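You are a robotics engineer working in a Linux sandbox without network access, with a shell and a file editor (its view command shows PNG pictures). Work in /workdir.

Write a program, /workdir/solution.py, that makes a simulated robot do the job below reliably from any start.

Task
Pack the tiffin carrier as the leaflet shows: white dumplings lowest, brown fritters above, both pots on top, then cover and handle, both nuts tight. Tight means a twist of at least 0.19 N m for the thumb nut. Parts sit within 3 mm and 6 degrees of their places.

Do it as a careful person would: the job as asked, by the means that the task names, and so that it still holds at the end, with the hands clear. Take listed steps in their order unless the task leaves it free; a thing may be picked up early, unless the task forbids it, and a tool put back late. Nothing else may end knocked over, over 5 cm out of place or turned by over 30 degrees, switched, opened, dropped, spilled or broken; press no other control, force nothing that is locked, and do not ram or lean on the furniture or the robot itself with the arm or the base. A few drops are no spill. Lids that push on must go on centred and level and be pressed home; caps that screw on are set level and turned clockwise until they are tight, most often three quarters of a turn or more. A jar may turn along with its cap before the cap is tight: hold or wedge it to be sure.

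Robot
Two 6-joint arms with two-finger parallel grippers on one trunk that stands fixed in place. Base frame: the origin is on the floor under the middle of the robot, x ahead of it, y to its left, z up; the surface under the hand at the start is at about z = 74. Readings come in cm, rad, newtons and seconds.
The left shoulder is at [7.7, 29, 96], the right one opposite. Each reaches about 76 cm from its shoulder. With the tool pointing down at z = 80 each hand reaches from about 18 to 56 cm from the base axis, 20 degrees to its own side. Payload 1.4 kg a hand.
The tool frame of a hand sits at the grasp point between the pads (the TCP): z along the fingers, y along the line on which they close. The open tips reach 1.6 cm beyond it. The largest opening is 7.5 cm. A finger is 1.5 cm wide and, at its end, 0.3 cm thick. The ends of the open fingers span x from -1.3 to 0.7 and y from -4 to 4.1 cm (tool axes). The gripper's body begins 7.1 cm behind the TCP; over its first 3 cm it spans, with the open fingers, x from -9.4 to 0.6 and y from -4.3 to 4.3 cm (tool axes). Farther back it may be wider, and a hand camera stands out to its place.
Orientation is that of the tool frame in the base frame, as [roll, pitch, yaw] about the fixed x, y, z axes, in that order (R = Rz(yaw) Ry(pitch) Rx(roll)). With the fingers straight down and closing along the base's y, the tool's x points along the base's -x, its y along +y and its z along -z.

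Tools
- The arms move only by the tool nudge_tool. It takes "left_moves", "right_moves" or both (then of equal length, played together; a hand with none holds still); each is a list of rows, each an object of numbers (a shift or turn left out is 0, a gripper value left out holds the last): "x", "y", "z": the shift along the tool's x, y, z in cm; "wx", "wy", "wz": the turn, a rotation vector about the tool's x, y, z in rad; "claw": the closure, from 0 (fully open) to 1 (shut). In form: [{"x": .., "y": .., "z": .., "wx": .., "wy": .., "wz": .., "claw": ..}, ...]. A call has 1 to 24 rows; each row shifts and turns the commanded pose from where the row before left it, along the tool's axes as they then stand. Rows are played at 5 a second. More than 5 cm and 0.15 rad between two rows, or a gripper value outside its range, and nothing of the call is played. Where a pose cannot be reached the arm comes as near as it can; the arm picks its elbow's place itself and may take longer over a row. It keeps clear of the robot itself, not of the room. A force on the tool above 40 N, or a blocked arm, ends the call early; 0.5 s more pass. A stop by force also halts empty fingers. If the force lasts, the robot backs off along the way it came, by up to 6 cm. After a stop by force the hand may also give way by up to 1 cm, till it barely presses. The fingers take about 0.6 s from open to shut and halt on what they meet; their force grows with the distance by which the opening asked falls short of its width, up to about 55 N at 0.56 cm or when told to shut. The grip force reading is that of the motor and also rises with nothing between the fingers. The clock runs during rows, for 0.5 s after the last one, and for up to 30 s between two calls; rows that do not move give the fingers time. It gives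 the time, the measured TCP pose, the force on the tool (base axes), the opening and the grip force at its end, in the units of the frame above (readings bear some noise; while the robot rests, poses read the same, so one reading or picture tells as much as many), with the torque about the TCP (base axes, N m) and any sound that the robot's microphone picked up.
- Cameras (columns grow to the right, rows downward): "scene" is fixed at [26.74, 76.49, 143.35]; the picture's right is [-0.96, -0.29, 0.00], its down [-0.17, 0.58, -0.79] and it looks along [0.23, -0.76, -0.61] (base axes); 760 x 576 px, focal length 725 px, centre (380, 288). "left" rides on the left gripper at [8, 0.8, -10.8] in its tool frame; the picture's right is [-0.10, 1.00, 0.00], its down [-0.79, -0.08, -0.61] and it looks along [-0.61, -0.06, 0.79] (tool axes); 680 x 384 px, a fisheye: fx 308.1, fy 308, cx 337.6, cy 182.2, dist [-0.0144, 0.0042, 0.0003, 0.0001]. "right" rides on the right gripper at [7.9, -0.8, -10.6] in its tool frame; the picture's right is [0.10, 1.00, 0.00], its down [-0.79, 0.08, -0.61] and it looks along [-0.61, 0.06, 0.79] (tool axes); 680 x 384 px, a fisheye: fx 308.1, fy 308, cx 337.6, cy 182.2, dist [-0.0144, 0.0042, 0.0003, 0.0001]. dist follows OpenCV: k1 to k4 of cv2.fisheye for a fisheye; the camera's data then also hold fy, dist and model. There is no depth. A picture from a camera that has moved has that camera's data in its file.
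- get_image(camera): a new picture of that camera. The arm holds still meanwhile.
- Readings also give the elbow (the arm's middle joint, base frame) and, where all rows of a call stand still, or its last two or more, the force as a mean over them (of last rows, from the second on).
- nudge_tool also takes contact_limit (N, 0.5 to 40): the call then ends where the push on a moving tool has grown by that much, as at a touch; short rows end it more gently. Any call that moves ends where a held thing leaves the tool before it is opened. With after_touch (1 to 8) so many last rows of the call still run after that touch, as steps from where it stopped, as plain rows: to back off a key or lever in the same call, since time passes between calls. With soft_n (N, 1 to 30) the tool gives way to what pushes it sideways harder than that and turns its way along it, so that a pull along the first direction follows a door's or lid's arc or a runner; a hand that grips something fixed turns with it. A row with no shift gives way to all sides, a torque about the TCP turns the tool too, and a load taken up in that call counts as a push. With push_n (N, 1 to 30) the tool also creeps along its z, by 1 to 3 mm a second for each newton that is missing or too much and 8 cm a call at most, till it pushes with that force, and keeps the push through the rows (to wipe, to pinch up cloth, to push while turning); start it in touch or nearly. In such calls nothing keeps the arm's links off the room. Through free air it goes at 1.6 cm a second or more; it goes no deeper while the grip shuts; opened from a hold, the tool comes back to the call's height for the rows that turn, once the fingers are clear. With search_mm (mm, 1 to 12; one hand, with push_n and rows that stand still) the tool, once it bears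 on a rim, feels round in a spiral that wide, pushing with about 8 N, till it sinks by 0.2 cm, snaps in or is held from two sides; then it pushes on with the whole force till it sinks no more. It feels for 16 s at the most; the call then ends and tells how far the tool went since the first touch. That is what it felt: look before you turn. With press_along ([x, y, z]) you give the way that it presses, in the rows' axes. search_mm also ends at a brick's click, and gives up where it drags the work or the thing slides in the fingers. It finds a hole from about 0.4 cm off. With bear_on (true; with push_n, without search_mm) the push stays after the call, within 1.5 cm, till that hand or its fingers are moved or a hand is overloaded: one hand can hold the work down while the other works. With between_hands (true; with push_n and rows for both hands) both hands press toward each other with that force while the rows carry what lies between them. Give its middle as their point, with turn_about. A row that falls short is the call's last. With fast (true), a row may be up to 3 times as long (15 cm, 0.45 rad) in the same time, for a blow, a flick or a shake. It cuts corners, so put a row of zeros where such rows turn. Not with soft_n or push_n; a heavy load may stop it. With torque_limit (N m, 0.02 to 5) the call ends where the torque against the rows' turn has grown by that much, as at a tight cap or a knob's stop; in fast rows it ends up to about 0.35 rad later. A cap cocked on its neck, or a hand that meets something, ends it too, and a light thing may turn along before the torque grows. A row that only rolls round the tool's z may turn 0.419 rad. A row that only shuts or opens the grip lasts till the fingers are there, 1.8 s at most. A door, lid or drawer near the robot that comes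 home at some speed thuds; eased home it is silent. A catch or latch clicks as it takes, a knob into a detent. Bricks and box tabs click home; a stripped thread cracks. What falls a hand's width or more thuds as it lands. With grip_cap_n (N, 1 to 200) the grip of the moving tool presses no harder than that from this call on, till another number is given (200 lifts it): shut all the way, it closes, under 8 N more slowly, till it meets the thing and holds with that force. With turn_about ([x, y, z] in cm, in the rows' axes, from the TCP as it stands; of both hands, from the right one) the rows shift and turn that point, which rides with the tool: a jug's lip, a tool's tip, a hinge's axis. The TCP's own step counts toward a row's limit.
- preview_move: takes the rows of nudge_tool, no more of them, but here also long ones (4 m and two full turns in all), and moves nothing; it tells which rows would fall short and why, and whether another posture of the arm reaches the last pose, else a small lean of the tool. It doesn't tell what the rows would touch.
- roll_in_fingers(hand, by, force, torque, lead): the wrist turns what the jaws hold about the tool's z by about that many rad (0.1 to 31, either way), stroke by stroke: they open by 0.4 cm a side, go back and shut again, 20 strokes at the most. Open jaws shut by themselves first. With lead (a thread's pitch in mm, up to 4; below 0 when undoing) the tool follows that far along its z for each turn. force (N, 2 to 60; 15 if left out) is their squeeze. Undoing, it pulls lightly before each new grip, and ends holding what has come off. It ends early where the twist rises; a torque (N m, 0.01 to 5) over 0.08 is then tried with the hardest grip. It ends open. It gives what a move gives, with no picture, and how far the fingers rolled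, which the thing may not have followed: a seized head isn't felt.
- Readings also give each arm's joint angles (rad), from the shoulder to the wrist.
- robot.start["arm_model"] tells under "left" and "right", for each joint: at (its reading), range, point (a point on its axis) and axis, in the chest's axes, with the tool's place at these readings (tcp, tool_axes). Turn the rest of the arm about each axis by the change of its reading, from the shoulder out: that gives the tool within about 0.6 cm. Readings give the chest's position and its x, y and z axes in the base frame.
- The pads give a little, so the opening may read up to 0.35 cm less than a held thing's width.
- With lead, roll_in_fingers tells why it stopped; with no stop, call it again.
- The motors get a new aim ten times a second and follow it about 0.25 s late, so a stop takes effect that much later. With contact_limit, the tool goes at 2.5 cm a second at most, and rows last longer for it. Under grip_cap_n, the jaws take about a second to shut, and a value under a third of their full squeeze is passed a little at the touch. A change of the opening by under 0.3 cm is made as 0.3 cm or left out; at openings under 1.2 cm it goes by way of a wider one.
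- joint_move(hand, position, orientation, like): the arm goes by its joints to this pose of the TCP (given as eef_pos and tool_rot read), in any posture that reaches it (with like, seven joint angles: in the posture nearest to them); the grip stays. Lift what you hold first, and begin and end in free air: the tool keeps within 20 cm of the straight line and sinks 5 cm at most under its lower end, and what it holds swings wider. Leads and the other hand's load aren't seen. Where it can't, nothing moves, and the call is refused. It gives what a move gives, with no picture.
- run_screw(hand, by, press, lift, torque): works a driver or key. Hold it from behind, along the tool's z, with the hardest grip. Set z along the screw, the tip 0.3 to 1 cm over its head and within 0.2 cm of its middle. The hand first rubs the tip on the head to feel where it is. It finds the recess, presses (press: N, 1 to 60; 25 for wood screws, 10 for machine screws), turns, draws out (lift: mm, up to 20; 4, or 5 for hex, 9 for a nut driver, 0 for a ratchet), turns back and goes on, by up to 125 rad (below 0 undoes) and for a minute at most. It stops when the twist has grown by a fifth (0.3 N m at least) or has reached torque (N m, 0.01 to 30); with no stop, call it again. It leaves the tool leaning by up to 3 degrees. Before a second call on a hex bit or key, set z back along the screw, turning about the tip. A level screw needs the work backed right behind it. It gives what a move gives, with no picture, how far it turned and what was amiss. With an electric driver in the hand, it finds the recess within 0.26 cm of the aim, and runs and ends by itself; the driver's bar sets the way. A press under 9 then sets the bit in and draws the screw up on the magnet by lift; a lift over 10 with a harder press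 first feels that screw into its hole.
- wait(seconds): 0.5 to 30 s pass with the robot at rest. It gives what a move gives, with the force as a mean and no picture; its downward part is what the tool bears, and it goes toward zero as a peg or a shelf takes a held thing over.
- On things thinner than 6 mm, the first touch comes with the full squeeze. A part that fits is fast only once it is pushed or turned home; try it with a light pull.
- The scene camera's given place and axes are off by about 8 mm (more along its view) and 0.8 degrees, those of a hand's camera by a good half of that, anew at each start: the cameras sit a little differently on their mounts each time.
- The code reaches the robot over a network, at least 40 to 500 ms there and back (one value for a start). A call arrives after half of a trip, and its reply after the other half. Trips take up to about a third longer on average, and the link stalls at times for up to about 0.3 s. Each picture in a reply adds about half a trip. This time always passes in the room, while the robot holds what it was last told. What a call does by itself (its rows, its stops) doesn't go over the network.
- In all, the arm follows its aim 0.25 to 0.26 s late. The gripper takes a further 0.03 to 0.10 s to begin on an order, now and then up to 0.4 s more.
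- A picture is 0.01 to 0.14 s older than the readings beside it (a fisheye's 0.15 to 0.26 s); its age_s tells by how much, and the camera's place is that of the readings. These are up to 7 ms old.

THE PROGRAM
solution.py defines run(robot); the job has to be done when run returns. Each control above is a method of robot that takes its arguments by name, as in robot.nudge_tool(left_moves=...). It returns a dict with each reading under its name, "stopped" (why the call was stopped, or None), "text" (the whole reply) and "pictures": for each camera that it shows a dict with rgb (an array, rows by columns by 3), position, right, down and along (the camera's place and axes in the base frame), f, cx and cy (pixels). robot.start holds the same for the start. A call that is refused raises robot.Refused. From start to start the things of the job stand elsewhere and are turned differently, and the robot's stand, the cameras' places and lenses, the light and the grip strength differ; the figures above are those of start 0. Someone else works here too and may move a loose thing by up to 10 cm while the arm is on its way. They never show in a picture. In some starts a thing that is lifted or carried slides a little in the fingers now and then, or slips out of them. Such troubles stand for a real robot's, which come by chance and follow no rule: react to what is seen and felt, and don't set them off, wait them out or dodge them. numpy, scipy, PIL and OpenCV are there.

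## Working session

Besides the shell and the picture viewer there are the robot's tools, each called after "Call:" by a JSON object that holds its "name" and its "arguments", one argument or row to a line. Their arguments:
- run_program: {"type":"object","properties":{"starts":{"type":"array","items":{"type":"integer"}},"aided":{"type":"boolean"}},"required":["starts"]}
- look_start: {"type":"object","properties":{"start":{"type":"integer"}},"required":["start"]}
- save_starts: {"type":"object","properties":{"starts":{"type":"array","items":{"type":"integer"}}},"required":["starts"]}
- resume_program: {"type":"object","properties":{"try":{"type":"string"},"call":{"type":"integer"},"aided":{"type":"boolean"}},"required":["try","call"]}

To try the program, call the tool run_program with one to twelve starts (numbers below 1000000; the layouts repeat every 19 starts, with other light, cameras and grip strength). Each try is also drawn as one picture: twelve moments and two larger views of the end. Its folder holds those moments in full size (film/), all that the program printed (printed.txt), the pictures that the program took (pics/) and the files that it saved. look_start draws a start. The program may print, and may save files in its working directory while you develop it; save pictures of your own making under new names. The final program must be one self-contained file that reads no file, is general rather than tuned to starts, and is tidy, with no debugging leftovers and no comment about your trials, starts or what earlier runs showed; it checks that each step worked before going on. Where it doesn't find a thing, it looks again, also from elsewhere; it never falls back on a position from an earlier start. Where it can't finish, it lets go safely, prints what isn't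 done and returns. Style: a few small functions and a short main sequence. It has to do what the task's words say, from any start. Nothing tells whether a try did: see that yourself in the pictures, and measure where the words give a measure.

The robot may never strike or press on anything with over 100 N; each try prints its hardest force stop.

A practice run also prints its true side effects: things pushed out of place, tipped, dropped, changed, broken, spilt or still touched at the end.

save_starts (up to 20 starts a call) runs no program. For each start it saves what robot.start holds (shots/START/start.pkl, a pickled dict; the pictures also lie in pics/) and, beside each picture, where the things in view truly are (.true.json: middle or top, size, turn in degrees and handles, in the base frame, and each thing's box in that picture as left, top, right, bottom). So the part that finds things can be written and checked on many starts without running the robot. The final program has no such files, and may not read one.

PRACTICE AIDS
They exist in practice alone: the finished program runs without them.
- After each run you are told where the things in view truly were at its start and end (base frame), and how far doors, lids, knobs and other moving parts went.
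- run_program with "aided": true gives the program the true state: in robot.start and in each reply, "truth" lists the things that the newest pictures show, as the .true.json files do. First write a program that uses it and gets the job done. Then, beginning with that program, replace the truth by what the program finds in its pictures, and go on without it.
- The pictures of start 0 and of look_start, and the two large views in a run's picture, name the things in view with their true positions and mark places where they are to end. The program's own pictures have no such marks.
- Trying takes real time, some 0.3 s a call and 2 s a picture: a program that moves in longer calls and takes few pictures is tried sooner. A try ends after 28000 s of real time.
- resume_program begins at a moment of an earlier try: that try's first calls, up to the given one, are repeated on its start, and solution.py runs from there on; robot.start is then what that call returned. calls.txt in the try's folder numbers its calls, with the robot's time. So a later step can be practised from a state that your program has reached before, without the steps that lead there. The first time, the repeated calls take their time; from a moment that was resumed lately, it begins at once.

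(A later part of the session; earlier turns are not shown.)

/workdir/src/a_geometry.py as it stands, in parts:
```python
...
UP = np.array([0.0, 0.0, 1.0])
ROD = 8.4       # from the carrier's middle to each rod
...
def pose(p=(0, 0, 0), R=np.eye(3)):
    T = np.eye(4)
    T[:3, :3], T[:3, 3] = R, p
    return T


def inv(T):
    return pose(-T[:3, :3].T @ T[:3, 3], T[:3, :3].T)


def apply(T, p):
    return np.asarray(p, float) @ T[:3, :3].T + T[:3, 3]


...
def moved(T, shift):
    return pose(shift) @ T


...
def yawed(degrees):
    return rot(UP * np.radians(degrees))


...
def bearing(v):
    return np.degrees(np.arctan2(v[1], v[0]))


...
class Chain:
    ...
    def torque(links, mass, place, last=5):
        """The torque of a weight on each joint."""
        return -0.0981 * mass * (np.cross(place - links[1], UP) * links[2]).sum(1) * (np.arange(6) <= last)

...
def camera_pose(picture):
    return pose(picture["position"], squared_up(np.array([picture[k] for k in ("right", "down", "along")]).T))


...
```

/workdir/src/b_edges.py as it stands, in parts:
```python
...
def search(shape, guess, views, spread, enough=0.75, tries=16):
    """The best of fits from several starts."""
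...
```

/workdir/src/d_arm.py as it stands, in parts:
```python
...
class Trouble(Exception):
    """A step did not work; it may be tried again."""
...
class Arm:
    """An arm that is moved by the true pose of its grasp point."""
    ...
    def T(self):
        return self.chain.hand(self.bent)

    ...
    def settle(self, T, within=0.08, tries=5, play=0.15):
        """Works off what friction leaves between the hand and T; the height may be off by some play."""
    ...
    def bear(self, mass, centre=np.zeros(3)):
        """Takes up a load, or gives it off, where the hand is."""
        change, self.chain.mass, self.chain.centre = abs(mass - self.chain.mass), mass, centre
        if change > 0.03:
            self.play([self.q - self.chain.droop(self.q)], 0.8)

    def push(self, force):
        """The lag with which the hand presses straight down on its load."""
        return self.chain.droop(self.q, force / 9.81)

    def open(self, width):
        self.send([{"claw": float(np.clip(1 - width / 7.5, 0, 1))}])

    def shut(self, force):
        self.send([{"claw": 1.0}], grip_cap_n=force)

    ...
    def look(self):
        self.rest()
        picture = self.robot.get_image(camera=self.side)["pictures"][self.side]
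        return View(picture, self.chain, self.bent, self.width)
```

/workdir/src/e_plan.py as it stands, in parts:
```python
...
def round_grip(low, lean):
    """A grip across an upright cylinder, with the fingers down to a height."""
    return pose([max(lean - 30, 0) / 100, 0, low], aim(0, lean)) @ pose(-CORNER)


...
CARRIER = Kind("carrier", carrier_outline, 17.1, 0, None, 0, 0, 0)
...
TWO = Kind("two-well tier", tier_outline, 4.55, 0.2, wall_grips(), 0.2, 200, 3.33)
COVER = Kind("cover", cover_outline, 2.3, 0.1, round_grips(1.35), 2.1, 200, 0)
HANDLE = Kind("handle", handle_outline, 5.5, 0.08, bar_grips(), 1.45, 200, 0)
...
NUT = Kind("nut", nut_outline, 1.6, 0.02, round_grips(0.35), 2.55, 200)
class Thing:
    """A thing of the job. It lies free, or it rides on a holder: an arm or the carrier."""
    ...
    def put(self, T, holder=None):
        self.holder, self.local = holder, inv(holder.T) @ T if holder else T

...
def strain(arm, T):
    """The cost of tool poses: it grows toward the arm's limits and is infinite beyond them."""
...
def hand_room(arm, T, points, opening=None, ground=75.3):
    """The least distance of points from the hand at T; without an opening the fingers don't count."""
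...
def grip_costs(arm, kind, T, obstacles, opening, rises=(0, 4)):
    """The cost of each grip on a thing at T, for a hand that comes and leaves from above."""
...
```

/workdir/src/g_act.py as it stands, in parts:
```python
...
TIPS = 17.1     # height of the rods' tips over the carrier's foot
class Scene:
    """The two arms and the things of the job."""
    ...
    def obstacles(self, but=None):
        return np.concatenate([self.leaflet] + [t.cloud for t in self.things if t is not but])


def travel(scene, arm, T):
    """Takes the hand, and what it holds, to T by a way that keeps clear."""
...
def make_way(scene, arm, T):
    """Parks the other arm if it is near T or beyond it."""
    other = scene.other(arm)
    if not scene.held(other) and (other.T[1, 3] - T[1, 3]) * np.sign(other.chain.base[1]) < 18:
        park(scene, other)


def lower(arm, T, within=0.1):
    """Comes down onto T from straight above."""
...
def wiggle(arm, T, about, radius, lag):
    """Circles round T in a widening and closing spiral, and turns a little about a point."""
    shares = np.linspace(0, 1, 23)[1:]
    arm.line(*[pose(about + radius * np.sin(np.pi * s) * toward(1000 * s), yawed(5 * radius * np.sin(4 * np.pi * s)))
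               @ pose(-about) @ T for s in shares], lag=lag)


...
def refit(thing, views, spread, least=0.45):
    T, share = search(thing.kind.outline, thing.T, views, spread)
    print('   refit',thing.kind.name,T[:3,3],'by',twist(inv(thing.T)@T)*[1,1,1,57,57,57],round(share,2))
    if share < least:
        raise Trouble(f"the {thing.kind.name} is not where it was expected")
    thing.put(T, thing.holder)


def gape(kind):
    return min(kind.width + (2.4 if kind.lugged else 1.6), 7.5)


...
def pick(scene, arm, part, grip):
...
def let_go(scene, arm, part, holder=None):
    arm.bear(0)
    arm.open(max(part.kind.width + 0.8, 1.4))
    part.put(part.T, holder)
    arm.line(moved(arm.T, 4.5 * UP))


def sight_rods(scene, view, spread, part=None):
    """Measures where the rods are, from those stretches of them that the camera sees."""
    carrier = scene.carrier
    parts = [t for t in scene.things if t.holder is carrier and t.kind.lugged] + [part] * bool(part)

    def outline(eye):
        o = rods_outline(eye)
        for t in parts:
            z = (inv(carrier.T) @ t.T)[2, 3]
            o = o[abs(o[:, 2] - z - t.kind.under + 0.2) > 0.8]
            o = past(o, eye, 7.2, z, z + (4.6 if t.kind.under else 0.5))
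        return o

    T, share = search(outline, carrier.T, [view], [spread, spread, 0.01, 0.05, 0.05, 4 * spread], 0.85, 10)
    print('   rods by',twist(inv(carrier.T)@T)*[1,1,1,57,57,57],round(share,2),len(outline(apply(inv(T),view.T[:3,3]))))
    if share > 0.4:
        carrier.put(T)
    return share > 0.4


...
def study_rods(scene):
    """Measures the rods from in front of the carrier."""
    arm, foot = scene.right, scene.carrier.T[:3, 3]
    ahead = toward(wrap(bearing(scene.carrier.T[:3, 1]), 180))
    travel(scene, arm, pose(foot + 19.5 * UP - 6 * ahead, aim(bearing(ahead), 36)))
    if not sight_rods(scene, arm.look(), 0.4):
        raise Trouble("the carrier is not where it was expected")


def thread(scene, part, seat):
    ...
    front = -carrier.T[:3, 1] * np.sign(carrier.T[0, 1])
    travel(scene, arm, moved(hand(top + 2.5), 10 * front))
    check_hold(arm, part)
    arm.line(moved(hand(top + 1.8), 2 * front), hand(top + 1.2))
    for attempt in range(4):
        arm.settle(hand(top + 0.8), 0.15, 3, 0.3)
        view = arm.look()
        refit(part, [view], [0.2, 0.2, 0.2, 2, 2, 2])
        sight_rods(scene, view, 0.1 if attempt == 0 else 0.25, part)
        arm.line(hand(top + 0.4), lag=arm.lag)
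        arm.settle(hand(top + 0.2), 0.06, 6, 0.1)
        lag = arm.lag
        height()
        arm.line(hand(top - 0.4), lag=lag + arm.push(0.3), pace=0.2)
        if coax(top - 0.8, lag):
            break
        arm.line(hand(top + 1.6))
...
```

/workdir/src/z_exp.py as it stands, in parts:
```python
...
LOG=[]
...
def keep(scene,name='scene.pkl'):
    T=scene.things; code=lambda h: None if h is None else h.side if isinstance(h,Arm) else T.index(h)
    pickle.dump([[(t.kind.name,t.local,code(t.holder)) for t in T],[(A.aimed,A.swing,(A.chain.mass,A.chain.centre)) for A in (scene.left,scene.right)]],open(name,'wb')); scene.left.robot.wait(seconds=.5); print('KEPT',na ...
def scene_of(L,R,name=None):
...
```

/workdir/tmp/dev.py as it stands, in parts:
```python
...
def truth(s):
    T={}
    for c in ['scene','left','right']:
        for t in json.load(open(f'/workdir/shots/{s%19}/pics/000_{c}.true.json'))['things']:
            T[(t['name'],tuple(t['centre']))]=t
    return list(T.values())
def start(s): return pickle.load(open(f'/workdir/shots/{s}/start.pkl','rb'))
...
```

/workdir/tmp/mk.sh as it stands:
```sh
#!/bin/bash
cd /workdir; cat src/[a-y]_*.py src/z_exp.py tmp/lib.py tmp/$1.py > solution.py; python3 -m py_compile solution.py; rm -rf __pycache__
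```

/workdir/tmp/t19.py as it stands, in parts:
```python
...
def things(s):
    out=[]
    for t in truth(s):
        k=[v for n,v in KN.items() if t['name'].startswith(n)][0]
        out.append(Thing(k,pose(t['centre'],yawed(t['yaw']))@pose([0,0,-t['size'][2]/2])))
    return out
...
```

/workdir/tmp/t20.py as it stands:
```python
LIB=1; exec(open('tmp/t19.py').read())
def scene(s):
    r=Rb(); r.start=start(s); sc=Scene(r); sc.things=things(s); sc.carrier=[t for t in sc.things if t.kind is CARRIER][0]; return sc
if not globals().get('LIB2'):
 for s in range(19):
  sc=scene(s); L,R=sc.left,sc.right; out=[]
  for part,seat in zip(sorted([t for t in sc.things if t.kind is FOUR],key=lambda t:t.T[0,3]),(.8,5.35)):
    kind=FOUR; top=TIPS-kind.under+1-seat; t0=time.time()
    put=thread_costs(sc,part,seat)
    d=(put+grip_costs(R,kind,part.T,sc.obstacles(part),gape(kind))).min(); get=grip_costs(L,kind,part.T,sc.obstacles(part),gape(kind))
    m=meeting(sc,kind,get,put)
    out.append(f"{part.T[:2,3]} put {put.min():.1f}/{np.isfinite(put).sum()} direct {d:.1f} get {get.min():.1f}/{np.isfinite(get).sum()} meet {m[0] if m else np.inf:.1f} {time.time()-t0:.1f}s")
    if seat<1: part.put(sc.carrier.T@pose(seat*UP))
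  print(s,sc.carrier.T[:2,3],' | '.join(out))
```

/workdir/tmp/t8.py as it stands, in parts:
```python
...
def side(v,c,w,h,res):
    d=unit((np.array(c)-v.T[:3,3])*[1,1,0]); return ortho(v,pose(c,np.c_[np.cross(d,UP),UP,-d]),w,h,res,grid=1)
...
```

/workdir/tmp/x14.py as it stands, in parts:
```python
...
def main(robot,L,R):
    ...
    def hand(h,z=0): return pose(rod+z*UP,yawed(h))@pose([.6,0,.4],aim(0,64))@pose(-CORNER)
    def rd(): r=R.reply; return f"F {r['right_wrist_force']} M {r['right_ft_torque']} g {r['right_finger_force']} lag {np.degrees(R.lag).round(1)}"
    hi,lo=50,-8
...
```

```bash
cd /workdir; cat tmp/x12.py tmp/x13.py; cat tmp/x11.py; cat tmp/fake.py; cat old/e3.py; ls runs; cat runs/033_start0/out.txt | tail -60 | cut -c1-260
```

```text
SHOW=['nut']; NEAR=25
def main(robot,L,R):
    sc=scene_of(L,R,'027_start0/s5.pkl'); C=sc.carrier
    nut=Thing(NUT,pose([48.0,10.33,75.2])); sc.things.append(nut)
    cost=grip_costs(R,NUT,nut.T,sc.obstacles(nut),gape(NUT)); print(cost.min(0))
    pick(sc,R,nut,NUT.grips[cost[:,10].argmin(),10])
    rod=min([apply(C.T,[x,0,TIPS]) for x in(ROD,-ROD)],key=lambda p:p[1]); print('rod',rod,'local',nut.local)
    def hand(h,z):
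        T=pose(rod+z*UP)@inv(nut.local); return pose(rod,yawed(h-bearing(T[:3,2])))@pose(-rod)@T
    travel(sc,R,hand(-15,2)); travel(sc,L,gaze(L,rod,-45,12,36))
    for h in (-10,15,40):
        R.line(hand(h-12,1),hand(h,1)); R.settle(hand(h,0.8)); v=R.look(); refit(nut,[v],[.1,.1,.1,2,2,.1],0); sight_rods(sc,v,.2); L.look()
        print(h,nut.T[:3,3]-rod,tilt(nut.T))
    keep(sc,'s6.pkl')

SHOW=['nut']; NEAR=25
def main(robot,L,R):
    sc=scene_of(L,R,'029_start0/s6.pkl'); C=sc.carrier; nut=sc.held(R)
    rod=min([apply(C.T,[x,0,TIPS]) for x in(ROD,-ROD)],key=lambda p:p[1]); print('rod',rod)
    def hand(h,z):
        T=pose(rod+z*UP)@inv(nut.local); return pose(rod,yawed(h-bearing(T[:3,2])))@pose(-rod)@T
    def st(tag): print(R.robot.n,tag,(nut.T[:3,3]-rod).round(2),'head',round(bearing(R.T[:3,2]),1),'lag',np.degrees(R.lag).round(1),wrench(R),R.width)
    R.settle(hand(40,.25),.06,6,.1); st('settled'); lag=R.lag; R.look()
    for z in (0,-.3,-.6):
        R.line(hand(40,z),lag=lag+R.push(1),pace=.2); st(z)
    R.look()
    for h in (25,10,-5,-20):
        R.line(hand(h+7,-.6),hand(h,-.6),lag=R.push(1.5)); st(h); R.look()
    keep(sc,'s7.pkl')
    R.line(hand(-20,-.6),lag=R.push(-2)); st('pull'); R.look()

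SHOW=['carrying']; NEAR=30
def main(robot,L,R):
    sc=scene_of(L,R,'019_start0/s4.pkl'); part=free(sc,HANDLE)
    study_rods(sc)
    pick(sc,R,part,HANDLE.grips[63,8])
    play=Arm.play
    def chunks(A,angles,pace):
        for k in range(0,len(angles),3):
            play(A,angles[k:k+3],pace); A.look()
            d=cKDTree(sc.obstacles(part)).query(part.cloud)[0].min(); print('    model',part.T[:3,3],round(tilt(part.T),1),'room',round(d,1))
    Arm.play=chunks
    carrier=sc.carrier; front = -carrier.T[:3, 1] * np.sign(carrier.T[0, 1])
    travel(sc, R, moved(over_rods(sc,part.local,TIPS + 2.5), 10 * front))
LIB=LIB2=1; exec(open('tmp/t20.py').read())
class Fake:
    def __init__(s,st): s.start=st; s.n=0; s.rows=0; s.hook=None
def fake_play(A,angles,pace):
    for a,b in zip([A.aimed]+angles,angles):
        for q in np.linspace(a,b,3)[1:]:
            A.q=q+A.chain.droop(q); A.swing=A.q[0]
            if HOOK: HOOK(A)
    A.aimed=angles[-1]
HOOK=None
Arm.play=fake_play
def _open(A,w): A.width=w
Arm.open=_open; Arm.shut=lambda A,f:None; Arm.look=lambda A:None
refit=lambda *a,**k:None
def check_hold(arm,part): arm.width=part.kind.width
sight_rods=lambda *a,**k:True
def run(robot):
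    import io,sys,os
    print(os.getcwd(), os.path.exists('/workdir/shots/0/start.pkl'))
    so=sys.stdout; sys.stdout=open('out.txt','w')
    L,R=Arm(robot,'left'),Arm(robot,'right')
    for A,B,sg in ((R,L,-1),(L,R,1)):
        B.go(B.at([25,-sg*45,100],0))
        for p,lean,roll,dh in [([27,32,100],0,0,0),([27,8,100],0,0,0),([42,32,100],12,0,0),([52,32,100],25,0,0),([42,8,100],15,0,0),
              ([50,10,98],30,0,-sg*10),([52,0,97],45,0,0),([55,5,97],60,0,sg*25),([50,5,97],40,0,-sg*30),([50,10,98],30,90,0),([50,10,98],30,-90,0),([55,0,97],55,60,0),([55,0,97],55,-60,0)]:
            A.go(A.at([p[0],sg*p[1]-5,p[2]],lean,roll,dh)); A.snap('s')
    # fingers seen by the other hand
    R.go(pose([40,-14,96],aim(90,50,0)))
    for T in (pose([41,-3,92],aim(0,20,0)),pose([41,-3,92],aim(-45,20,0)),pose([41,-3,92],aim(-90,20,0))):
        L.go(T); L.play([L.cmd]*3,claw=0); R.snap('f'); LOG[-1]['other']=L.T.copy()
    L.go(pose([41,-3,92],aim(0,20,0)),claw=1); R.snap('f'); LOG[-1]['other']=L.T.copy()
    save(); sys.stdout.close(); sys.stdout=so
002_start0
003_start0
004_start0
004_start3
005_start0
005_start1
005_start3
006_start0
007_start0
008_start0
009_start0
010_start0
011_start0
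012_start0
013_start0
014_start0
015_start0
016_start0
017_start0
018_start0
019_start0
020_start0
021_start0
022_start0
023_start0
024_start0
025_start0
026_start0
027_start0
028_start0
029_start0
030_start0
031_start0
032_start0
033_start0
5 0 [ 64.87 -19.14  89.78] [-0.07 -0.09] F [0.7, -0.7, -0.1] M [-0.04, -0.08, 0.14] g 15.7 lag [ 0.3  0.7 -1.3  3.2  1.5  1.1]
snap 0 call 7 main right [ 64.22 -19.09  91.36] w 2.59 [('tiffin ca', [64.8, -10.7, 82.5], -89.0, 0)]
12 1 [ 64.84 -19.25  89.78] [-0.09 -0.11] F [4.6, 0.5, -0.3] M [-0.09, 0.06, 0.14] g 16.3 lag [ 0.3  0.9 -1.3  3.   2.   1.2]
17 2 [ 64.78 -19.33  89.78] [-0.09 -0.11] F [-2.6, -2.0, 0.3] M [-0.21, -0.08, 0.11] g 16.2 lag [ 0.4  0.8 -1.1  2.8  1.6  1. ]
22 3 [ 64.88 -19.31  89.78] [0.08 0.1 ] F [3.9, 0.5, 2.1] M [0.03, 0.15, 0.11] g 16.6 lag [ 0.3  0.8 -1.1  2.5  2.1  1. ]
28 4 [ 64.74 -19.39  89.78] [-0.14 -0.17] F [0.0, -0.4, 0.5] M [-0.13, -0.06, 0.09] g 16.1 lag [ 0.5  0.8 -1.3  3.2  1.9  1. ]
34 5 [ 64.79 -19.37  89.78] [0.04 0.05] F [-9.3, -2.3, 0.6] M [-0.13, -0.18, 0.12] g 16.2 lag [ 0.2  0.5 -0.6  2.2  1.5  0.8]
40 6 [ 64.78 -19.47  89.78] [-0.07 -0.08] F [-2.6, -1.6, -0.1] M [-0.04, -0.1, 0.06] g 16.2 lag [ 0.4  0.8 -1.   2.5  1.9  0.8]
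46 7 [ 64.69 -19.59  89.78] [-0.14 -0.17] F [1.8, 1.6, 2.2] M [-0.09, 0.12, -0.04] g 16.6 lag [ 0.4  0.8 -1.2  2.5  2.   0.7]
52 8 [ 64.56 -19.62  89.78] [-0.1  -0.12] F [1.8, 1.2, 0.0] M [-0.12, 0.03, 0.13] g 16.6 lag [ 0.5  0.7 -0.7  2.   1.9  0.9]
snap 1 call 54 main right [ 64.08 -19.6   91.45] w 2.59 [('tiffin ca', [64.7, -11.0, 82.5], -90.0, 0)]
60 9 [ 64.47 -19.64  89.78] [-0.07 -0.08] F [-3.4, -1.3, -0.4] M [-0.07, -0.14, 0.1] g 16.5 lag [ 0.4  0.8 -1.   2.5  2.   1.1]
66 10 [ 64.43 -19.67  89.78] [-0.04 -0.05] F [1.5, 0.3, 0.4] M [-0.06, -0.1, 0.06] g 16.2 lag [ 0.4  0.7 -0.9  2.4  1.9  1.1]
72 11 [ 64.57 -19.77  89.78] [0.01 0.01] F [6.7, 4.0, -0.1] M [-0.19, 0.09, 0.18] g 16.4 lag [ 0.3  0.8 -0.9  2.2  2.2  0.8]
78 12 [ 64.52 -19.64  89.78] [0.06 0.08] F [-2.2, -0.9, 3.5] M [0.08, 0.17, 0.14] g 16.1 lag [ 0.3  0.9 -1.2  2.2  2.3  1.1]
84 13 [ 64.5  -19.61  89.78] [0.01 0.01] F [-9.2, -2.2, -0.1] M [0.02, -0.2, 0.1] g 16.2 lag [ 0.4  0.7 -0.7  2.2  1.8  0.6]
90 14 [ 64.44 -19.72  89.78] [-0.11 -0.13] F [-4.2, -1.8, 0.0] M [-0.06, -0.15, 0.06] g 16.2 lag [ 0.4  0.6 -0.5  1.8  1.5  0.6]
95 15 [ 64.42 -19.75  89.78] [-0.04 -0.04] F [4.1, 0.8, 2.1] M [-0.25, 0.09, 0.12] g 16.7 lag [ 0.5  0.7 -0.7  2.   2.1  0.8]
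99 16 [ 64.43 -19.88  89.78] [-0.08 -0.1 ] F [3.2, -0.2, -0.2] M [-0.01, -0.15, 0.17] g 16.3 lag [ 0.3  0.7 -0.5  1.8  1.8  0.7]
snap 2 call 101 main right [ 63.63 -19.85  91.77] w 2.56 [('tiffin ca', [64.7, -11.3, 82.5], -91.0, 0)]
107 17 [ 64.36 -19.9   89.78] [-0.05 -0.07] F [-3.7, -1.2, -0.1] M [-0.04, -0.12, 0.09] g 15.6 lag [ 0.4  0.7 -0.6  1.7  1.9  0.5]
112 18 [ 64.4  -19.97  89.78] [-0.03 -0.03] F [-0.1, -1.0, 1.1] M [-0.03, 0.07, 0.15] g 16.3 lag [ 0.3  0.7 -0.8  2.3  1.6  0.6]
118 19 [ 64.31 -20.02  89.78] [-0.09 -0.11] F [5.4, 1.4, 0.3] M [-0.2, 0.07, 0.14] g 16.4 lag [ 0.4  0.8 -0.6  1.8  2.2  1. ]
123 20 [ 64.37 -20.09  89.78] [-0.01 -0.01] F [-0.9, -0.5, -0.3] M [-0.12, -0.12, 0.15] g 16.6 lag [ 0.4  0.7 -0.7  2.2  2.3  1.1]
128 21 [ 64.35 -20.08  89.78] [-0. -0.] F [-8.5, -1.1, 0.4] M [-0.07, -0.2, 0.15] g 16.3 lag [ 0.2  0.6 -0.5  1.7  1.8  0.7]
134 22 [ 64.33 -20.11  89.78] [-0.03 -0.04] F [-2.6, -0.8, -0.5] M [-0.1, -0.09, 0.06] g 16.7 lag [ 0.5  0.6 -0.7  2.2  2.1  1.2]
139 23 [ 64.35 -20.15  89.78] [-0.02 -0.02] F [-0.9, -0.4, -1.0] M [-0.03, -0.06, 0.13] g 16.5 lag [ 0.2  0.7 -0.4  1.4  2.1  0.8]
144 24 [ 64.36 -20.19  89.78] [-0.03 -0.03] F [0.2, -0.1, 0.5] M [-0.1, -0.09, 0.08] g 16.2 lag [ 0.3  0.6 -0.2  1.2  2.1  0.6]
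snap 3 call 146 main right [ 63.69 -20.13  91.47] w 2.56 [('tiffin ca', [64.7, -11.6, 82.5], -91.0, 0)]
151 25 [ 64.38 -20.21  89.78] [0. 0.] F [6.2, 3.2, 0.3] M [-0.14, 0.08, 0.01] g 16.3 lag [ 0.2  0.7 -0.3  1.4  1.7  0.3]
snap 4 call 154 main right [ 63.59 -20.29  91.68] w 3.68 [('tiffin ca', [64.7, -11.6, 82.5], -91.0, 0)]
KEPT s9.pkl at call 155
3 1.2 [0.01 0.04 0.08] F [-3.2, -1.2, 0.1] M [-0.08, -0.08, 0.1] g 55.1 lag [ 0.4  0.4 -0.8  1.1  1.8  1.1]
```

View /workdir/start0/pics/000_scene.png

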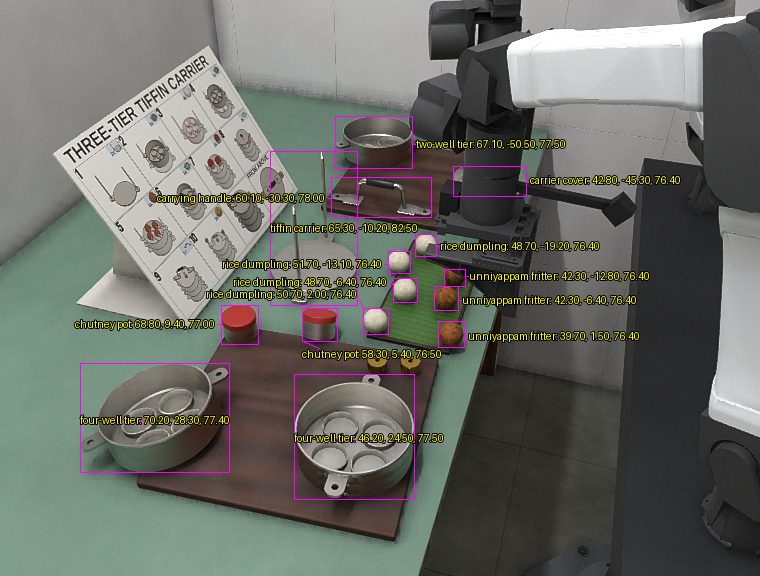

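```bash
cd /workdir; cat > tmp/t31.py <<'EOF'
exec(open('tmp/dev.py').read())
st=start(0); p=st['pictures']['scene']; T=camera_pose(p)
def hit(u,v,z):
    d=T[:3,:3]@np.array([(u-p['cx'])/p['f'],(v-p['cy'])/p['f'],1]); return T[:3,3]+d*(z-T[2,3])/d[2]
a,b=hit(377,361,76.5),hit(410,362,76.5); print(a,b,b-a+[48,10.33,0])
EOF
python3 tmp/t31.py; cat runs/031_start0/out.txt | tail -30 | cut -c1-220; cat runs/030_start0/out.txt | cut -c1-220; cat runs/029_start0/out.txt | cut -c1-220; cat tmp/t27.py
```

```text
[47.45  8.53 76.5 ] [43.17  7.45 76.5 ] [43.72  9.25  0.  ]
45   turn [ 0.04 -0.43  0.27] head 0.4 lag [ 0.5  0.7 -1.6  2.1  0.5  0.8] [ 0.91 -0.27] 2.66
49 --6 shut [-0.09  0.06  0.36] head 0.4 lag [ 0.1  0.3  0.5 -1.4 -0.   0.8] [ 1.23 -0.21] 2.66
snap 3 call 51 main right [ 65.67 -18.52  91.74] w 2.66 []
52   turn [ 0.14 -0.2   0.3 ] head 0.4 lag [ 0.2 -0.1  0.1  0.3  0.7  0.5] [ 0.25 -0.18] 2.59
53   turn [ 0.05 -0.51  0.27] head 0.2 lag [ 0.5  0.6 -1.5  1.9  0.4  0.8] [ 0.99 -0.26] 2.59
57 --7 shut [-0.13  0.08  0.27] head 0.4 lag [ 0.2  0.6 -0.7 -0.2  0.3  0.5] [ 0.61 -0.16] 2.66
58   turn [ 0.14 -0.19  0.32] head 0.5 lag [ 0.2 -0.   0.   0.4  0.8  0.6] [ 0.49 -0.24] 2.66
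59   turn [ 0.03 -0.56  0.23] head 0.2 lag [ 0.6  0.6 -1.3  1.5  0.5  0.8] [ 0.9  -0.27] 2.62
63 --8 shut [-0.06  0.08  0.41] head 0.5 lag [ 0.2  0.6 -0.4 -0.2  0.4  0.5] [ 0.42 -0.16] 2.62
snap 4 call 65 main right [ 65.7 -18.5  91.8] w 2.62 []
66   turn [ 0.16 -0.34  0.37] head 0.7 lag [ 0.5  0.1 -0.4  1.1  1.2  0.7] [ 0.27 -0.28] 2.59
67   turn [ 0.07 -0.6   0.36] head -0.0 lag [ 0.6  0.6 -1.5  2.1  0.1  1. ] [ 1.43 -0.28] 2.59
71 --9 shut [-0.08  0.04  0.07] head 0.6 lag [ 0.2  0.4 -0.5 -0.1  0.5  0.4] [ 0.27 -0.16] 2.62
72   turn [ 0.19 -0.34  0.09] head 0.4 lag [ 0.4 -0.3  0.1  0.5  0.9  0.6] [ 0.35 -0.23] 2.62
73   turn [-0.04 -0.68 -0.02] head 0.2 lag [ 0.7  0.6 -1.9  2.1  0.7  1. ] [ 1.11 -0.34] 2.62
77 --10 shut [-0.12  0.01  0.23] head 0.9 lag [ 0.2  0.4 -0.2 -1.2  0.4  0.9] [ 1.08 -0.27] 2.62
snap 5 call 79 main right [ 65.64 -18.57  91.61] w 2.62 []
80   turn [ 0.26 -0.33  0.28] head 0.0 lag [ 0.3 -0.2 -0.3  1.4  0.5  0.4] [ 0.34 -0.15] 2.59
81   turn [-0.01 -0.82  0.18] head -0.1 lag [ 0.8  0.7 -1.9  2.1  0.3  1.2] [ 1.62 -0.36] 2.59
86 --11 shut [-0.2   0.04  0.05] head 0.8 lag [ 0.4  0.4 -0.3 -1.   0.7  0.9] [ 0.74 -0.29] 2.59
87   turn [ 0.15 -0.44 -0.03] head 0.4 lag [ 0.5 -0.3 -0.4  1.1  1.   0.6] [ 0.31 -0.25] 2.62
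88   turn [-0.12 -0.93  0.02] head -0.0 lag [ 0.9  0.9 -2.5  2.5  0.5  1.2] [ 1.51 -0.38] 2.62
92 --12 shut [-0.12  0.07  0.37] head 0.7 lag [ 0.3  0.6 -0.6 -0.4  0.8  0.6] [ 0.31 -0.23] 2.53
snap 6 call 94 main right [ 65.65 -18.51  91.76] w 2.53 []
95   turn [ 0.3  -0.46  0.33] head 0.5 lag [ 0.6 -0.2 -0.2  1.3  1.2  0.9] [ 0.67 -0.34] 2.53
96   turn [ 0.04 -1.07  0.28] head -0.1 lag [ 1.   1.  -2.4  2.9  0.4  1. ] [ 1.32 -0.32] 2.56
100 --13 shut [-0.15  0.04  0.25] head 0.8 lag [ 0.4  0.7 -0.8 -0.4  0.9  0.6] [ 0.31 -0.24] 2.56
101   turn [ 0.28 -0.52  0.3 ] head 0.2 lag [ 0.6 -0.1 -0.3  1.4  0.9  0.8] [ 0.67 -0.28] 2.56
102   turn [-0.04 -1.3   0.19] head -0.7 lag [ 1.2  0.9 -1.9  1.8  0.2  0.9] [ 1.27 -0.28] 2.56
KEPT s8.pkl at call 104
rod [ 66.09 -18.11  91.05]
6 settled [ 0.1  -0.14  0.41] head 39.7 lag [ 0.1 -0.3 -0.6  0.4 -0.2  0.3] [ 0.49 -0.05] 2.59
snap 0 call 8 main right [ 65.56 -18.77  93.28] w 2.59 []
9 0 [-0.36 -0.08 -0.09] head 40.2 lag [ 0.1  0.5 -0.7  0.6 -0.1  0.3] [ 0.39 -0.06] 2.59
10 -0.3 [-0.34 -0.05 -0.1 ] head 40.2 lag [ 0.1  0.5 -0.1 -0.1 -0.1  0.3] [ 0.43 -0.07] 2.59
11 -0.6 [-0.18 -0.03 -0.23] head 40.0 lag [ 0.1  0.6 -0.2  0.4 -0.1  0.3] [ 0.37 -0.05] 2.59
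snap 1 call 13 main right [ 65.29 -18.68  92.63] w 2.59 []
14 25 [ 0.   -0.07 -0.7 ] head 25.2 lag [0.  0.3 1.  0.7 0.5 0.5] [ 0.21 -0.14] 2.59
snap 2 call 17 main right [ 65.35 -18.51  92.15] w 2.59 []
18 10 [ 0.01 -0.06 -0.67] head 10.2 lag [0.  0.5 0.7 1.3 0.4 0.6] [ 0.4  -0.15] 2.59
snap 3 call 20 main right [ 65.29 -18.32  92.14] w 2.59 []
21 -5 [-0.04 -0.09 -0.75] head -4.7 lag [ 0.1  0.7 -0.1  2.2  0.3  0.6] [ 0.54 -0.16] 2.59
snap 4 call 23 main right [ 65.24 -18.14  92.13] w 2.59 []
24 -20 [-0.02 -0.12 -0.75] head -19.7 lag [ 0.1  0.9 -0.4  2.5  0.1  0.8] [ 0.93 -0.19] 2.59
snap 5 call 27 main right [ 65.32 -17.98  92.15] w 2.59 []
KEPT s7.pkl at call 28
29 pull [ 0.06 -0.12 -0.5 ] head -19.8 lag [ 0.1 -0.6 -1.1 -1.1  0.6  0.7] [ 0.29 -0.2 ] 2.59
snap 6 call 31 main right [ 65.36 -17.96  92.31] w 2.59 []
[ inf  inf  inf 0.95 0.47 0.3  0.28 0.31 0.38 0.5  1.21]
snap 0 call 7 pick right [46.17  8.94 82.27] w 4.19 []
   refit nut [48.   10.42 75.12] by [ 0.    0.09 -0.08 -0.49  0.19 -0.  ] 0.93
   width 2.59
snap 1 call 15 check_hold right [47.37  9.87 80.06] w 2.59 []
   hold nut [47.92 10.24 78.2 ] 3.8 by [ 0.02  0.02 -0.04 -1.76  1.62 -0.  ] 1.0
rod [ 66.08 -18.23  91.05] local [[-0.48 -0.33 -0.81  1.02]
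 [-0.57  0.82  0.01  0.  ]
 [ 0.66  0.47 -0.58  1.69]
 [ 0.    0.    0.    1.  ]]
snap 2 call 28 main right [ 65.32 -18.11  93.94] w 2.59 []
   refit nut [ 66.1  -18.23  92.14] by [0.01 0.   0.01 0.09 0.17 0.  ] 0.76
   rods by [-0.    0.03  0.   -0.    0.   -0.13] 0.55 36
snap 3 call 31 main left [51.65 -1.43 95.4 ] w 2.37 []
-10 [0.02 0.   1.09] 0.46928638933754585
snap 4 call 39 main right [ 65.3  -18.47  93.61] w 2.59 []
   refit nut [ 66.08 -18.25  91.8 ] by [ 0.02  0.01 -0.   -0.11 -0.12 -0.  ] 0.8
   rods by [-0.1   0.1   0.   -0.    0.   -0.36] 0.55 36
snap 5 call 42 main left [51.66 -1.46 95.41] w 2.37 []
15 [ 0.   -0.02  0.76] 0.3054333836214472
snap 6 call 47 main right [ 65.56 -18.73  93.83] w 2.59 []
   refit nut [ 66.19 -18.2   92.02] by [ 0.01  0.01  0.    0.18 -0.02 -0.  ] 0.83
   rods by [-0.01 -0.08  0.    0.   -0.    0.28] 0.6 36
snap 7 call 49 main left [51.66 -1.46 95.41] w 2.37 []
40 [0.11 0.02 0.98] 0.17332039736452134
KEPT s6.pkl at call 50
exec(open('tmp/dev.py').read())
class Rb: start=start(0)
A={s:Arm(Rb,s) for s in('left','right')}
for s in range(19):
    t=[t for t in truth(s) if t['name'].startswith('tiff')][0]; C=pose([*t['centre'][:2],74],yawed(t['yaw']))
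    obst=np.r_[apply(C@pose([0,0,15.4]),HANDLE.cloud),apply(C@pose([0,0,14.7]),COVER.cloud),apply(C@pose([0,0,10]),TWO.cloud)]
    line=f'{s} {t["centre"][:2]} '
    for x,side in((ROD,'right'),(-ROD,'right'),(-ROD,'left')):
        rod=apply(C,[x,0,15.7]); line+=' | '+side[0]
        for lean in (0,25,40,52,64,76):
            ok=[h for h in range(-130,130,5) for T in [pose(rod+[0,0,.5],aim(h,lean))@pose(-CORNER)] if np.isfinite(strain(A[side],T)) and hand_room(A[side],T,obst,3.3)>.3]
            line+=f' {len(ok)*5-5 if ok else 0:3d}'
    print(line)
```

```bash
cd /workdir; cat > src/h_nuts.py <<'EOF'


# ---------------------------------------------------------------- the nuts

LUG = 15.83     # height of the handle's lugs over the carrier's foot
PITCH = 0.08


def round_about(p, degrees):
    return pose(p, yawed(degrees)) @ pose(-p)


def sweep(scene, arm, hand, nut):
    """The widest range of headings through which hand(heading) can be turned round a nut."""
    points = scene.obstacles(nut)
    high = points[points[:, 2] > scene.carrier.T[2, 3] + LUG + 0.3]
    radial, runs = arm.heading(hand(0)[:3, 3]), [[]]
    for heading in radial + np.arange(-64, 65, 4):
        T = hand(heading)
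        if strain(arm, T) < 1.3 and min(hand_room(arm, T, points) - 0.5, hand_room(arm, T, high, 3.7)) > 0.8:
            runs[-1].append(heading)
        else:
            runs.append([])
    run = max(runs, key=len) or [radial]
    return run[0], run[-1]


def start_nut(scene, nut, x):
    """Sets the held nut on the rod at x and turns it till the thread has caught."""
    arm, carrier = scene.right, scene.carrier

    def hand(heading, height):
        T = inv(nut.local)
        return pose(apply(carrier.T, [x, 0, TIPS + height]), yawed(heading - bearing(T[:3, 2]))) @ T

    def height():
        print('   nut at',(apply(inv(carrier.T), nut.T[:3, 3])-[x,0,TIPS]).round(2),'lag',np.degrees(arm.lag).round(1))
        return apply(inv(carrier.T), nut.T[:3, 3])[2] - TIPS

    low, high = sweep(scene, arm, lambda heading: hand(heading, -0.3), nut)
    print('   start range',low,high)
    travel(scene, arm, hand(low, 2))
    for attempt in range(3):
        views = []
        for heading in (low, high):
            arm.line(*[hand(h, 1.2) for h in np.linspace(bearing(arm.T[:3, 2]), heading, 4)[1:]])
            arm.settle(hand(heading, 0.9), 0.2, 2, 0.3)
            views.append(arm.look())
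        refit(nut, views[1:], [0.1, 0.1, 0.1, 2, 2, 0.1])
        sight_rods(scene, views, 0.2)
        arm.settle(hand(high, 0.25), 0.06, 6, 0.1)
        height()
        arm.line(hand(high, -0.3), lag=arm.lag + arm.push(1), pace=0.2)
        for radius in (0.12, 0.25):
            if height() > -0.45:
                wiggle(arm, hand(high, -0.5), nut.T[:3, 3], radius, arm.push(1))
        if height() < -0.4:
            break
    else:
        raise Trouble("the nut does not go onto the rod")
    arm.line(*[round_about(nut.T[:3, 3], a) @ arm.T for a in np.linspace(0, low - high, 7)[1:]], lag=arm.push(1.5))
    height()
    let_go(scene, arm, nut, carrier)


def turn_nut(scene, nut, turns, force, torque):
    """Turns a nut clockwise, stroke by stroke; tells whether it came to take the torque."""
    axis = np.r_[nut.T[:2, 3], scene.carrier.T[2, 3] + LUG]

    def hand(heading, lean):
        return pose(axis, yawed(heading)) @ pose([0.2, 0, 0]) @ round_grip(0.5, lean)

    options = [(arm, lean, *sweep(scene, arm, lambda heading: hand(heading, lean), nut))
               for arm in (scene.left, scene.right) for lean in range(40, 73, 8)]
    arm, lean, low, high = max(options, key=lambda o: o[3] - o[2])
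    print('   strokes',arm.side,lean,low,high)
    make_way(scene, arm, hand(high, lean))
    arm.open(3.7)
    travel(scene, arm, moved(hand(high, lean), 3 * UP))
    refit(nut, [arm.look()], [0.3, 0.3, 0.15, 0.5, 0.5, 0.1])
    axis[:2] = nut.T[:2, 3]
    lower(arm, hand(high, lean))
    tight = False
    for k in range(int(np.ceil(360 * turns / (high - low)))):
        if k:
            arm.line(*[hand(h, lean) for h in np.linspace(bearing(arm.T[:3, 2]), high, 9)[1:]])
            arm.settle(hand(high, lean), 0.25, 2, 0.1)
        if k%4==3:
            nut.put(pose(np.r_[axis[:2],nut.T[2,3]]),nut.holder); refit(nut,[arm.look()],[.1,.1,.15,.5,.5,.1],0); print('   gap',nut.T[2,3]-axis[2])
        arm.shut(force)
        A = arm.T
        axis[:2] -= A[:2, 1] * (A[:3, 1] @ (axis + UP - A[:3, 3]))
        try:
            arm.line(*[round_about(axis, a) @ A for a in np.linspace(0, low - high, 9)[1:]], lag=arm.push(1), torque_limit=torque)
        except Trouble:
            tight = True
        B = arm.T
        r=arm.reply; print(arm.robot.n,k,axis,'turned',round(bearing(A[:3,2])-bearing(B[:3,2]),1),'F',r[arm.side+'_wrist_force'],'M',r[arm.side+'_ft_torque'],'g',r[arm.side+'_finger_force'],arm.width,np.degrees(arm.lag).round(1))
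        if tight:
            return arm
        planes = np.array([A[:3, 1], B[:3, 1]])
        axis[:2] += 0.7 * np.linalg.solve(planes[:, :2], (planes * (np.array([A[:3, 3], B[:3, 3]]) - axis - UP)).sum(1))
        arm.open(3.7)
    nut.put(pose(np.r_[axis[:2], nut.T[2, 3]]), nut.holder)
    arm.line(moved(arm.T, 3.5 * UP))
    return tight
EOF
python3 - <<'EOF'
import re
s=open('/workdir/src/g_act.py').read()
s=s.replace('def sight_rods(scene, view, spread, part=None):','def sight_rods(scene, views, spread, part=None):')
s=s.replace('search(outline, carrier.T, [view], [spread','search(outline, carrier.T, views, [spread').replace("len(outline(apply(inv(T),view.T[:3,3]))))","len(outline(apply(inv(T),views[0].T[:3,3]))))")
s=s.replace('sight_rods(scene, arm.look(), 0.4)','sight_rods(scene, [arm.look()], 0.4)').replace('sight_rods(scene, view, 0.1 if','sight_rods(scene, [view], 0.1 if')
open('/workdir/src/g_act.py','w').write(s)
EOF
cat > tmp/x15.py <<'EOF'

SHOW=['tiffin','carrying']; NEAR=25
def main(robot,L,R):
    sc=scene_of(L,R,'031_start0/s8.pkl'); C=sc.carrier
    C.put(pose([64.8,-10.7,C.T[2,3]],yawed(-89)))
    A=[t for t in sc.things if t.kind is NUT][0]; R.bear(0); R.open(3.7); R.line(moved(R.T,3.5*UP))
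    A.put(C.T@pose([ROD,0,LUG+.27]),C)
    turn_nut(sc,A,1.6,20,.15)
    B=Thing(NUT,pose([43.7,9.25,75.2])); sc.things.append(B)
    H=[t for t in sc.things if t.kind is HANDLE][0]
    study_rods(sc); refit(H,[LOG[-1]],[.5,.5,.1,1,1,3],0)
    cost=grip_costs(R,NUT,B.T,sc.obstacles(B),gape(NUT))
    pick(sc,R,B,NUT.grips[cost[:,10].argmin(),10]); keep(sc,'s9.pkl')
    start_nut(sc,B,-ROD); keep(sc,'s10.pkl')
    arm=turn_nut(sc,B,7.5,20,.15); keep(sc,'s11.pkl')
    if arm: arm.look()
EOF
tmp/mk.sh x15; cat > tmp/t32.py <<'EOF'
exec(open('tmp/dev.py').read())
class Rb: start=start(0)
A={s:Arm(Rb,s) for s in('left','right')}
for s in range(19):
    t=[t for t in truth(s) if t['name'].startswith('tiff')][0]; sc=Scene(Rb); sc.carrier=C=Thing(CARRIER,pose([*t['centre'][:2],74],yawed(t['yaw'])))
    sc.things=[C]+[Thing(k,C.T@pose([0,0,z])) for k,z in((HANDLE,15.37),(COVER,14.65),(TWO,10))]
    line=f'{s} {t["centre"][:2]} '
    for x,arm in((ROD,sc.right),(-ROD,sc.right),(-ROD,sc.left)):
        axis=apply(C.T,[x,0,LUG]); line+=' | '+arm.side[0]
        for lean in (40,48,56,64,72):
            lo,hi=sweep(sc,arm,lambda h:pose(axis,yawed(h))@pose([.2,0,0])@round_grip(.5,lean),None); r=arm.heading(axis)
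            line+=f' {lo-r:3.0f}:{hi-r:3.0f}'
    print(line)
EOF
python3 tmp/t32.py
```

```text
0 [65.3, -10.2]  | r -16: 16 -24: 28 -24: 48 -24: 52 -24: 56 | r   0:  0 -16:  0 -36:  0 -48:  0 -52:  0 | l  -0: -0  -0: -0 -28: 28 -40: 40 -48: 48
1 [63.5, -18.2]  | r  -4: 28  -4: 44  -8: 52  -8: 56  -8: 60 | r -40: 16 -52: 16 -56: 16 -60: 16 -60: 16 | l  -0: -0  -0: -0 -16: 16 -32: 32 -44: 44
2 [51.5, 3.7]  | r  12: 64 -48: 64 -48: 64 -48: 64 -48: 60 | r   0:  0 -36:-24 -48:-24 -52:-24 -56:-24 | l -64:-16 -64: 40 -64: 44 -64: 44 -56: 44
3 [51.1, -13.9]  | r -28: 20 -32: 20 -32: 64 -32: 64 -32: 56 | r -60:-12 -64:-12 -64:-12 -64:-12 -60:-12 | l -44: 44 -52: 52 -56: 56 -60: 56 -60: 56
4 [51.9, -15.1]  | r -20: 64 -20: 64 -20: 64 -20: 64 -20: 56 | r -52: -4 -52: -4 -64:  0 -64:  0 -60:  0 | l -44:  8 -52: 52 -56: 56 -60: 60 -60: 60
5 [57.0, -10.7]  | r -28: 20 -32: 64 -32: 64 -32: 64 -32: 60 | r -44:-12 -52:-12 -56: -8 -60: -8 -60: -8 | l -28: 28 -44: 44 -52: 52 -56: 52 -56: 52
6 [65.0, -6.9]  | r -12: 12 -28: 24 -28: 48 -28: 52 -28: 56 | r   0:  0   0:  0 -32: -4 -44: -4 -48: -4 | l  -0: -0 -16: 16 -36: 36 -44: 48 -52: 52
7 [52.0, -12.8]  | r -32: 64 -32: 64 -32: 64 -32: 64 -32: 56 | r -60:-12 -64:-12 -64:-12 -64:-12 -60:-12 | l -44: -4 -52: -4 -56: 56 -60: 56 -60: 56
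8 [66.6, -10.8]  | r   0:  0 -24: 24 -28: 48 -28: 52 -28: 56 | r   0:  0   0:  0 -28: -4 -40:  0 -48:  0 | l  -0: -0  -0: -0 -12: 12 -32: 32 -40: 44
9 [58.5, -13.5]  | r -36: 12 -36: 12 -40: 64 -40: 64 -40: 60 | r -36:-16 -48:-16 -56:-16 -56:-16 -60:-16 | l  -0: -0  -8: 20 -36: 40 -48: 44 -52: 44
10 [61.5, -9.4]  | r -36: 12 -36: 56 -36: 60 -36: 64 -36: 60 | r   0:  0 -28:-16 -44:-12 -52:-12 -56:-12 | l  -0: -0  -8: 20 -40: 40 -48: 44 -52: 44
11 [65.3, -15.4]  | r -24: 32 -24: 48 -24: 52 -24: 56 -24: 60 | r   0:  0 -28: -4 -44:  0 -48:  0 -52:  0 | l  -0: -0  -0: -0  -0: -0 -24: 24 -36: 36
12 [65.0, -13.0]  | r -24: 28 -24: 44 -24: 52 -24: 56 -24: 60 | r   0:  0 -24: -4 -40:  0 -48:  0 -52:  0 | l  -0: -0  -0: -0 -16: 16 -32: 36 -44: 44
13 [54.5, -7.7]  | r -32: 16 -36: 16 -36: 64 -36: 64 -36: 60 | r -44:-16 -56:-16 -60:-12 -60:-12 -60:-12 | l  -0: 48 -56: -8 -60: 52 -60: 52 -60: 52
14 [53.2, -12.1]  | r -32: 64 -36: 64 -36: 64 -36: 64 -36: 56 | r -56:-16 -60:-16 -64:-16 -64:-12 -60:-12 | l  -0: 40 -52: 48 -56: 48 -60: 52 -60: 52
15 [53.3, -11.2]  | r -44: 64 -48: 64 -48: 64 -48: 64 -48: 56 | r -52:-28 -56:-24 -60:-24 -64:-24 -60:-24 | l -12: 32 -12: 36 -52: 40 -56: 40 -60: 40
16 [57.4, -8.2]  | r -28: 20 -28: 64 -28: 64 -28: 64 -28: 60 | r -36: -8 -48: -8 -56: -8 -60: -4 -60: -4 | l -36: -4   4: 52 -56: 56 -60: 56 -60: 56
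17 [58.3, -1.8]  | r -36: 12 -36: 56 -36: 60 -40: 60 -40: 60 | r   0:  0 -28:-16 -44:-12 -48:-12 -52:-12 | l  -4: 44  -4: 44 -60: 48 -60: 48 -60: 48
18 [54.4, -7.6]  | r  12: 64 -48:  4 -48: 64 -48: 64 -48: 56 | r -40:-24 -52:-24 -56:-24 -60:-24 -60:-24 | l -12: 36 -12: 36 -56: 40 -60: 40 -60: 40
```

Call:
{"name": "resume_program", "arguments": {
  "try": "031_start0",
  "call": 397,
  "aided": true
}}

```text
start 0: the program ran to its end; ended at 676 s after 48 calls; force stops 0; side effects: none; picture: runs/034_start0/film.png
truly, at the start (base frame, cm): tiffin carrier middle [65.3, -10.2, 82.5], turned -83.0 degrees; four-well tier middle [70.2, 28.3, 77.4], turned -128.0 degrees; rice dumpling middle [50.7, 2.0, 76.4], turned 171.0 degrees; rice dumpling middle [48.7, -6.4, 76.4], turned -90.0 degrees; rice dumpling middle [51.7, -13.1, 76.4], turned 3.0 degrees; rice dumpling middle [48.7, -19.2, 76.4], turned -90.0 degrees; four-well tier middle [46.2, 24.5, 77.5], turned -86.0 degrees; unniyappam fritter middle [39.7, 1.5, 76.4], turned 55.0 degrees; unniyappam fritter middle [42.3, -6.4, 76.4], turned -90.0 degrees; unniyappam fritter middle [42.3, -12.8, 76.4], turned -90.0 degrees; unniyappam fritter middle [39.7, -18.2, 76.4], turned 85.0 degrees; two-well tier middle [67.1, -50.5, 77.5], turned -131.0 degrees; chutney pot middle [68.8, 9.4, 77.0], turned -74.0 degrees; chutney pot middle [58.3, 5.4, 76.5], turned -28.0 degrees; carrier cover middle [42.8, -45.3, 76.4], turned 105.0 degrees; carrying handle middle [60.1, -30.3, 78.0], turned 0.0 degrees
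truly, at the end (base frame, cm): tiffin carrier middle [55.5, -16.0, 83.1], turned -135.0 degrees; four-well tier middle [55.5, -15.9, 82.2], turned 45.0 degrees; rice dumpling middle [50.7, 2.0, 76.4], turned 171.0 degrees; rice dumpling middle [48.7, -6.4, 76.4], turned -90.0 degrees; rice dumpling middle [45.6, -13.4, 76.5], turned -175.0 degrees; rice dumpling middle [43.7, -19.7, 76.5], turned -93.0 degrees; four-well tier middle [55.1, -16.0, 77.7], turned -135.0 degrees; unniyappam fritter middle [39.7, 1.5, 76.5], turned 55.0 degrees; unniyappam fritter middle [42.3, -6.4, 76.4], turned -90.0 degrees; unniyappam fritter middle [42.3, -12.7, 76.4], turned -90.0 degrees; unniyappam fritter middle [39.7, -18.2, 76.4], turned 85.0 degrees; two-well tier middle [55.8, -15.9, 86.8], turned -135.0 degrees; chutney pot middle [68.8, 9.4, 77.0], turned -74.0 degrees; chutney pot middle [58.3, 5.4, 76.5], turned -28.0 degrees; carrier cover middle [56.1, -15.9, 90.3], turned 45.0 degrees; carrying handle middle [56.3, -16.0, 92.7], turned 45.0 degrees
```

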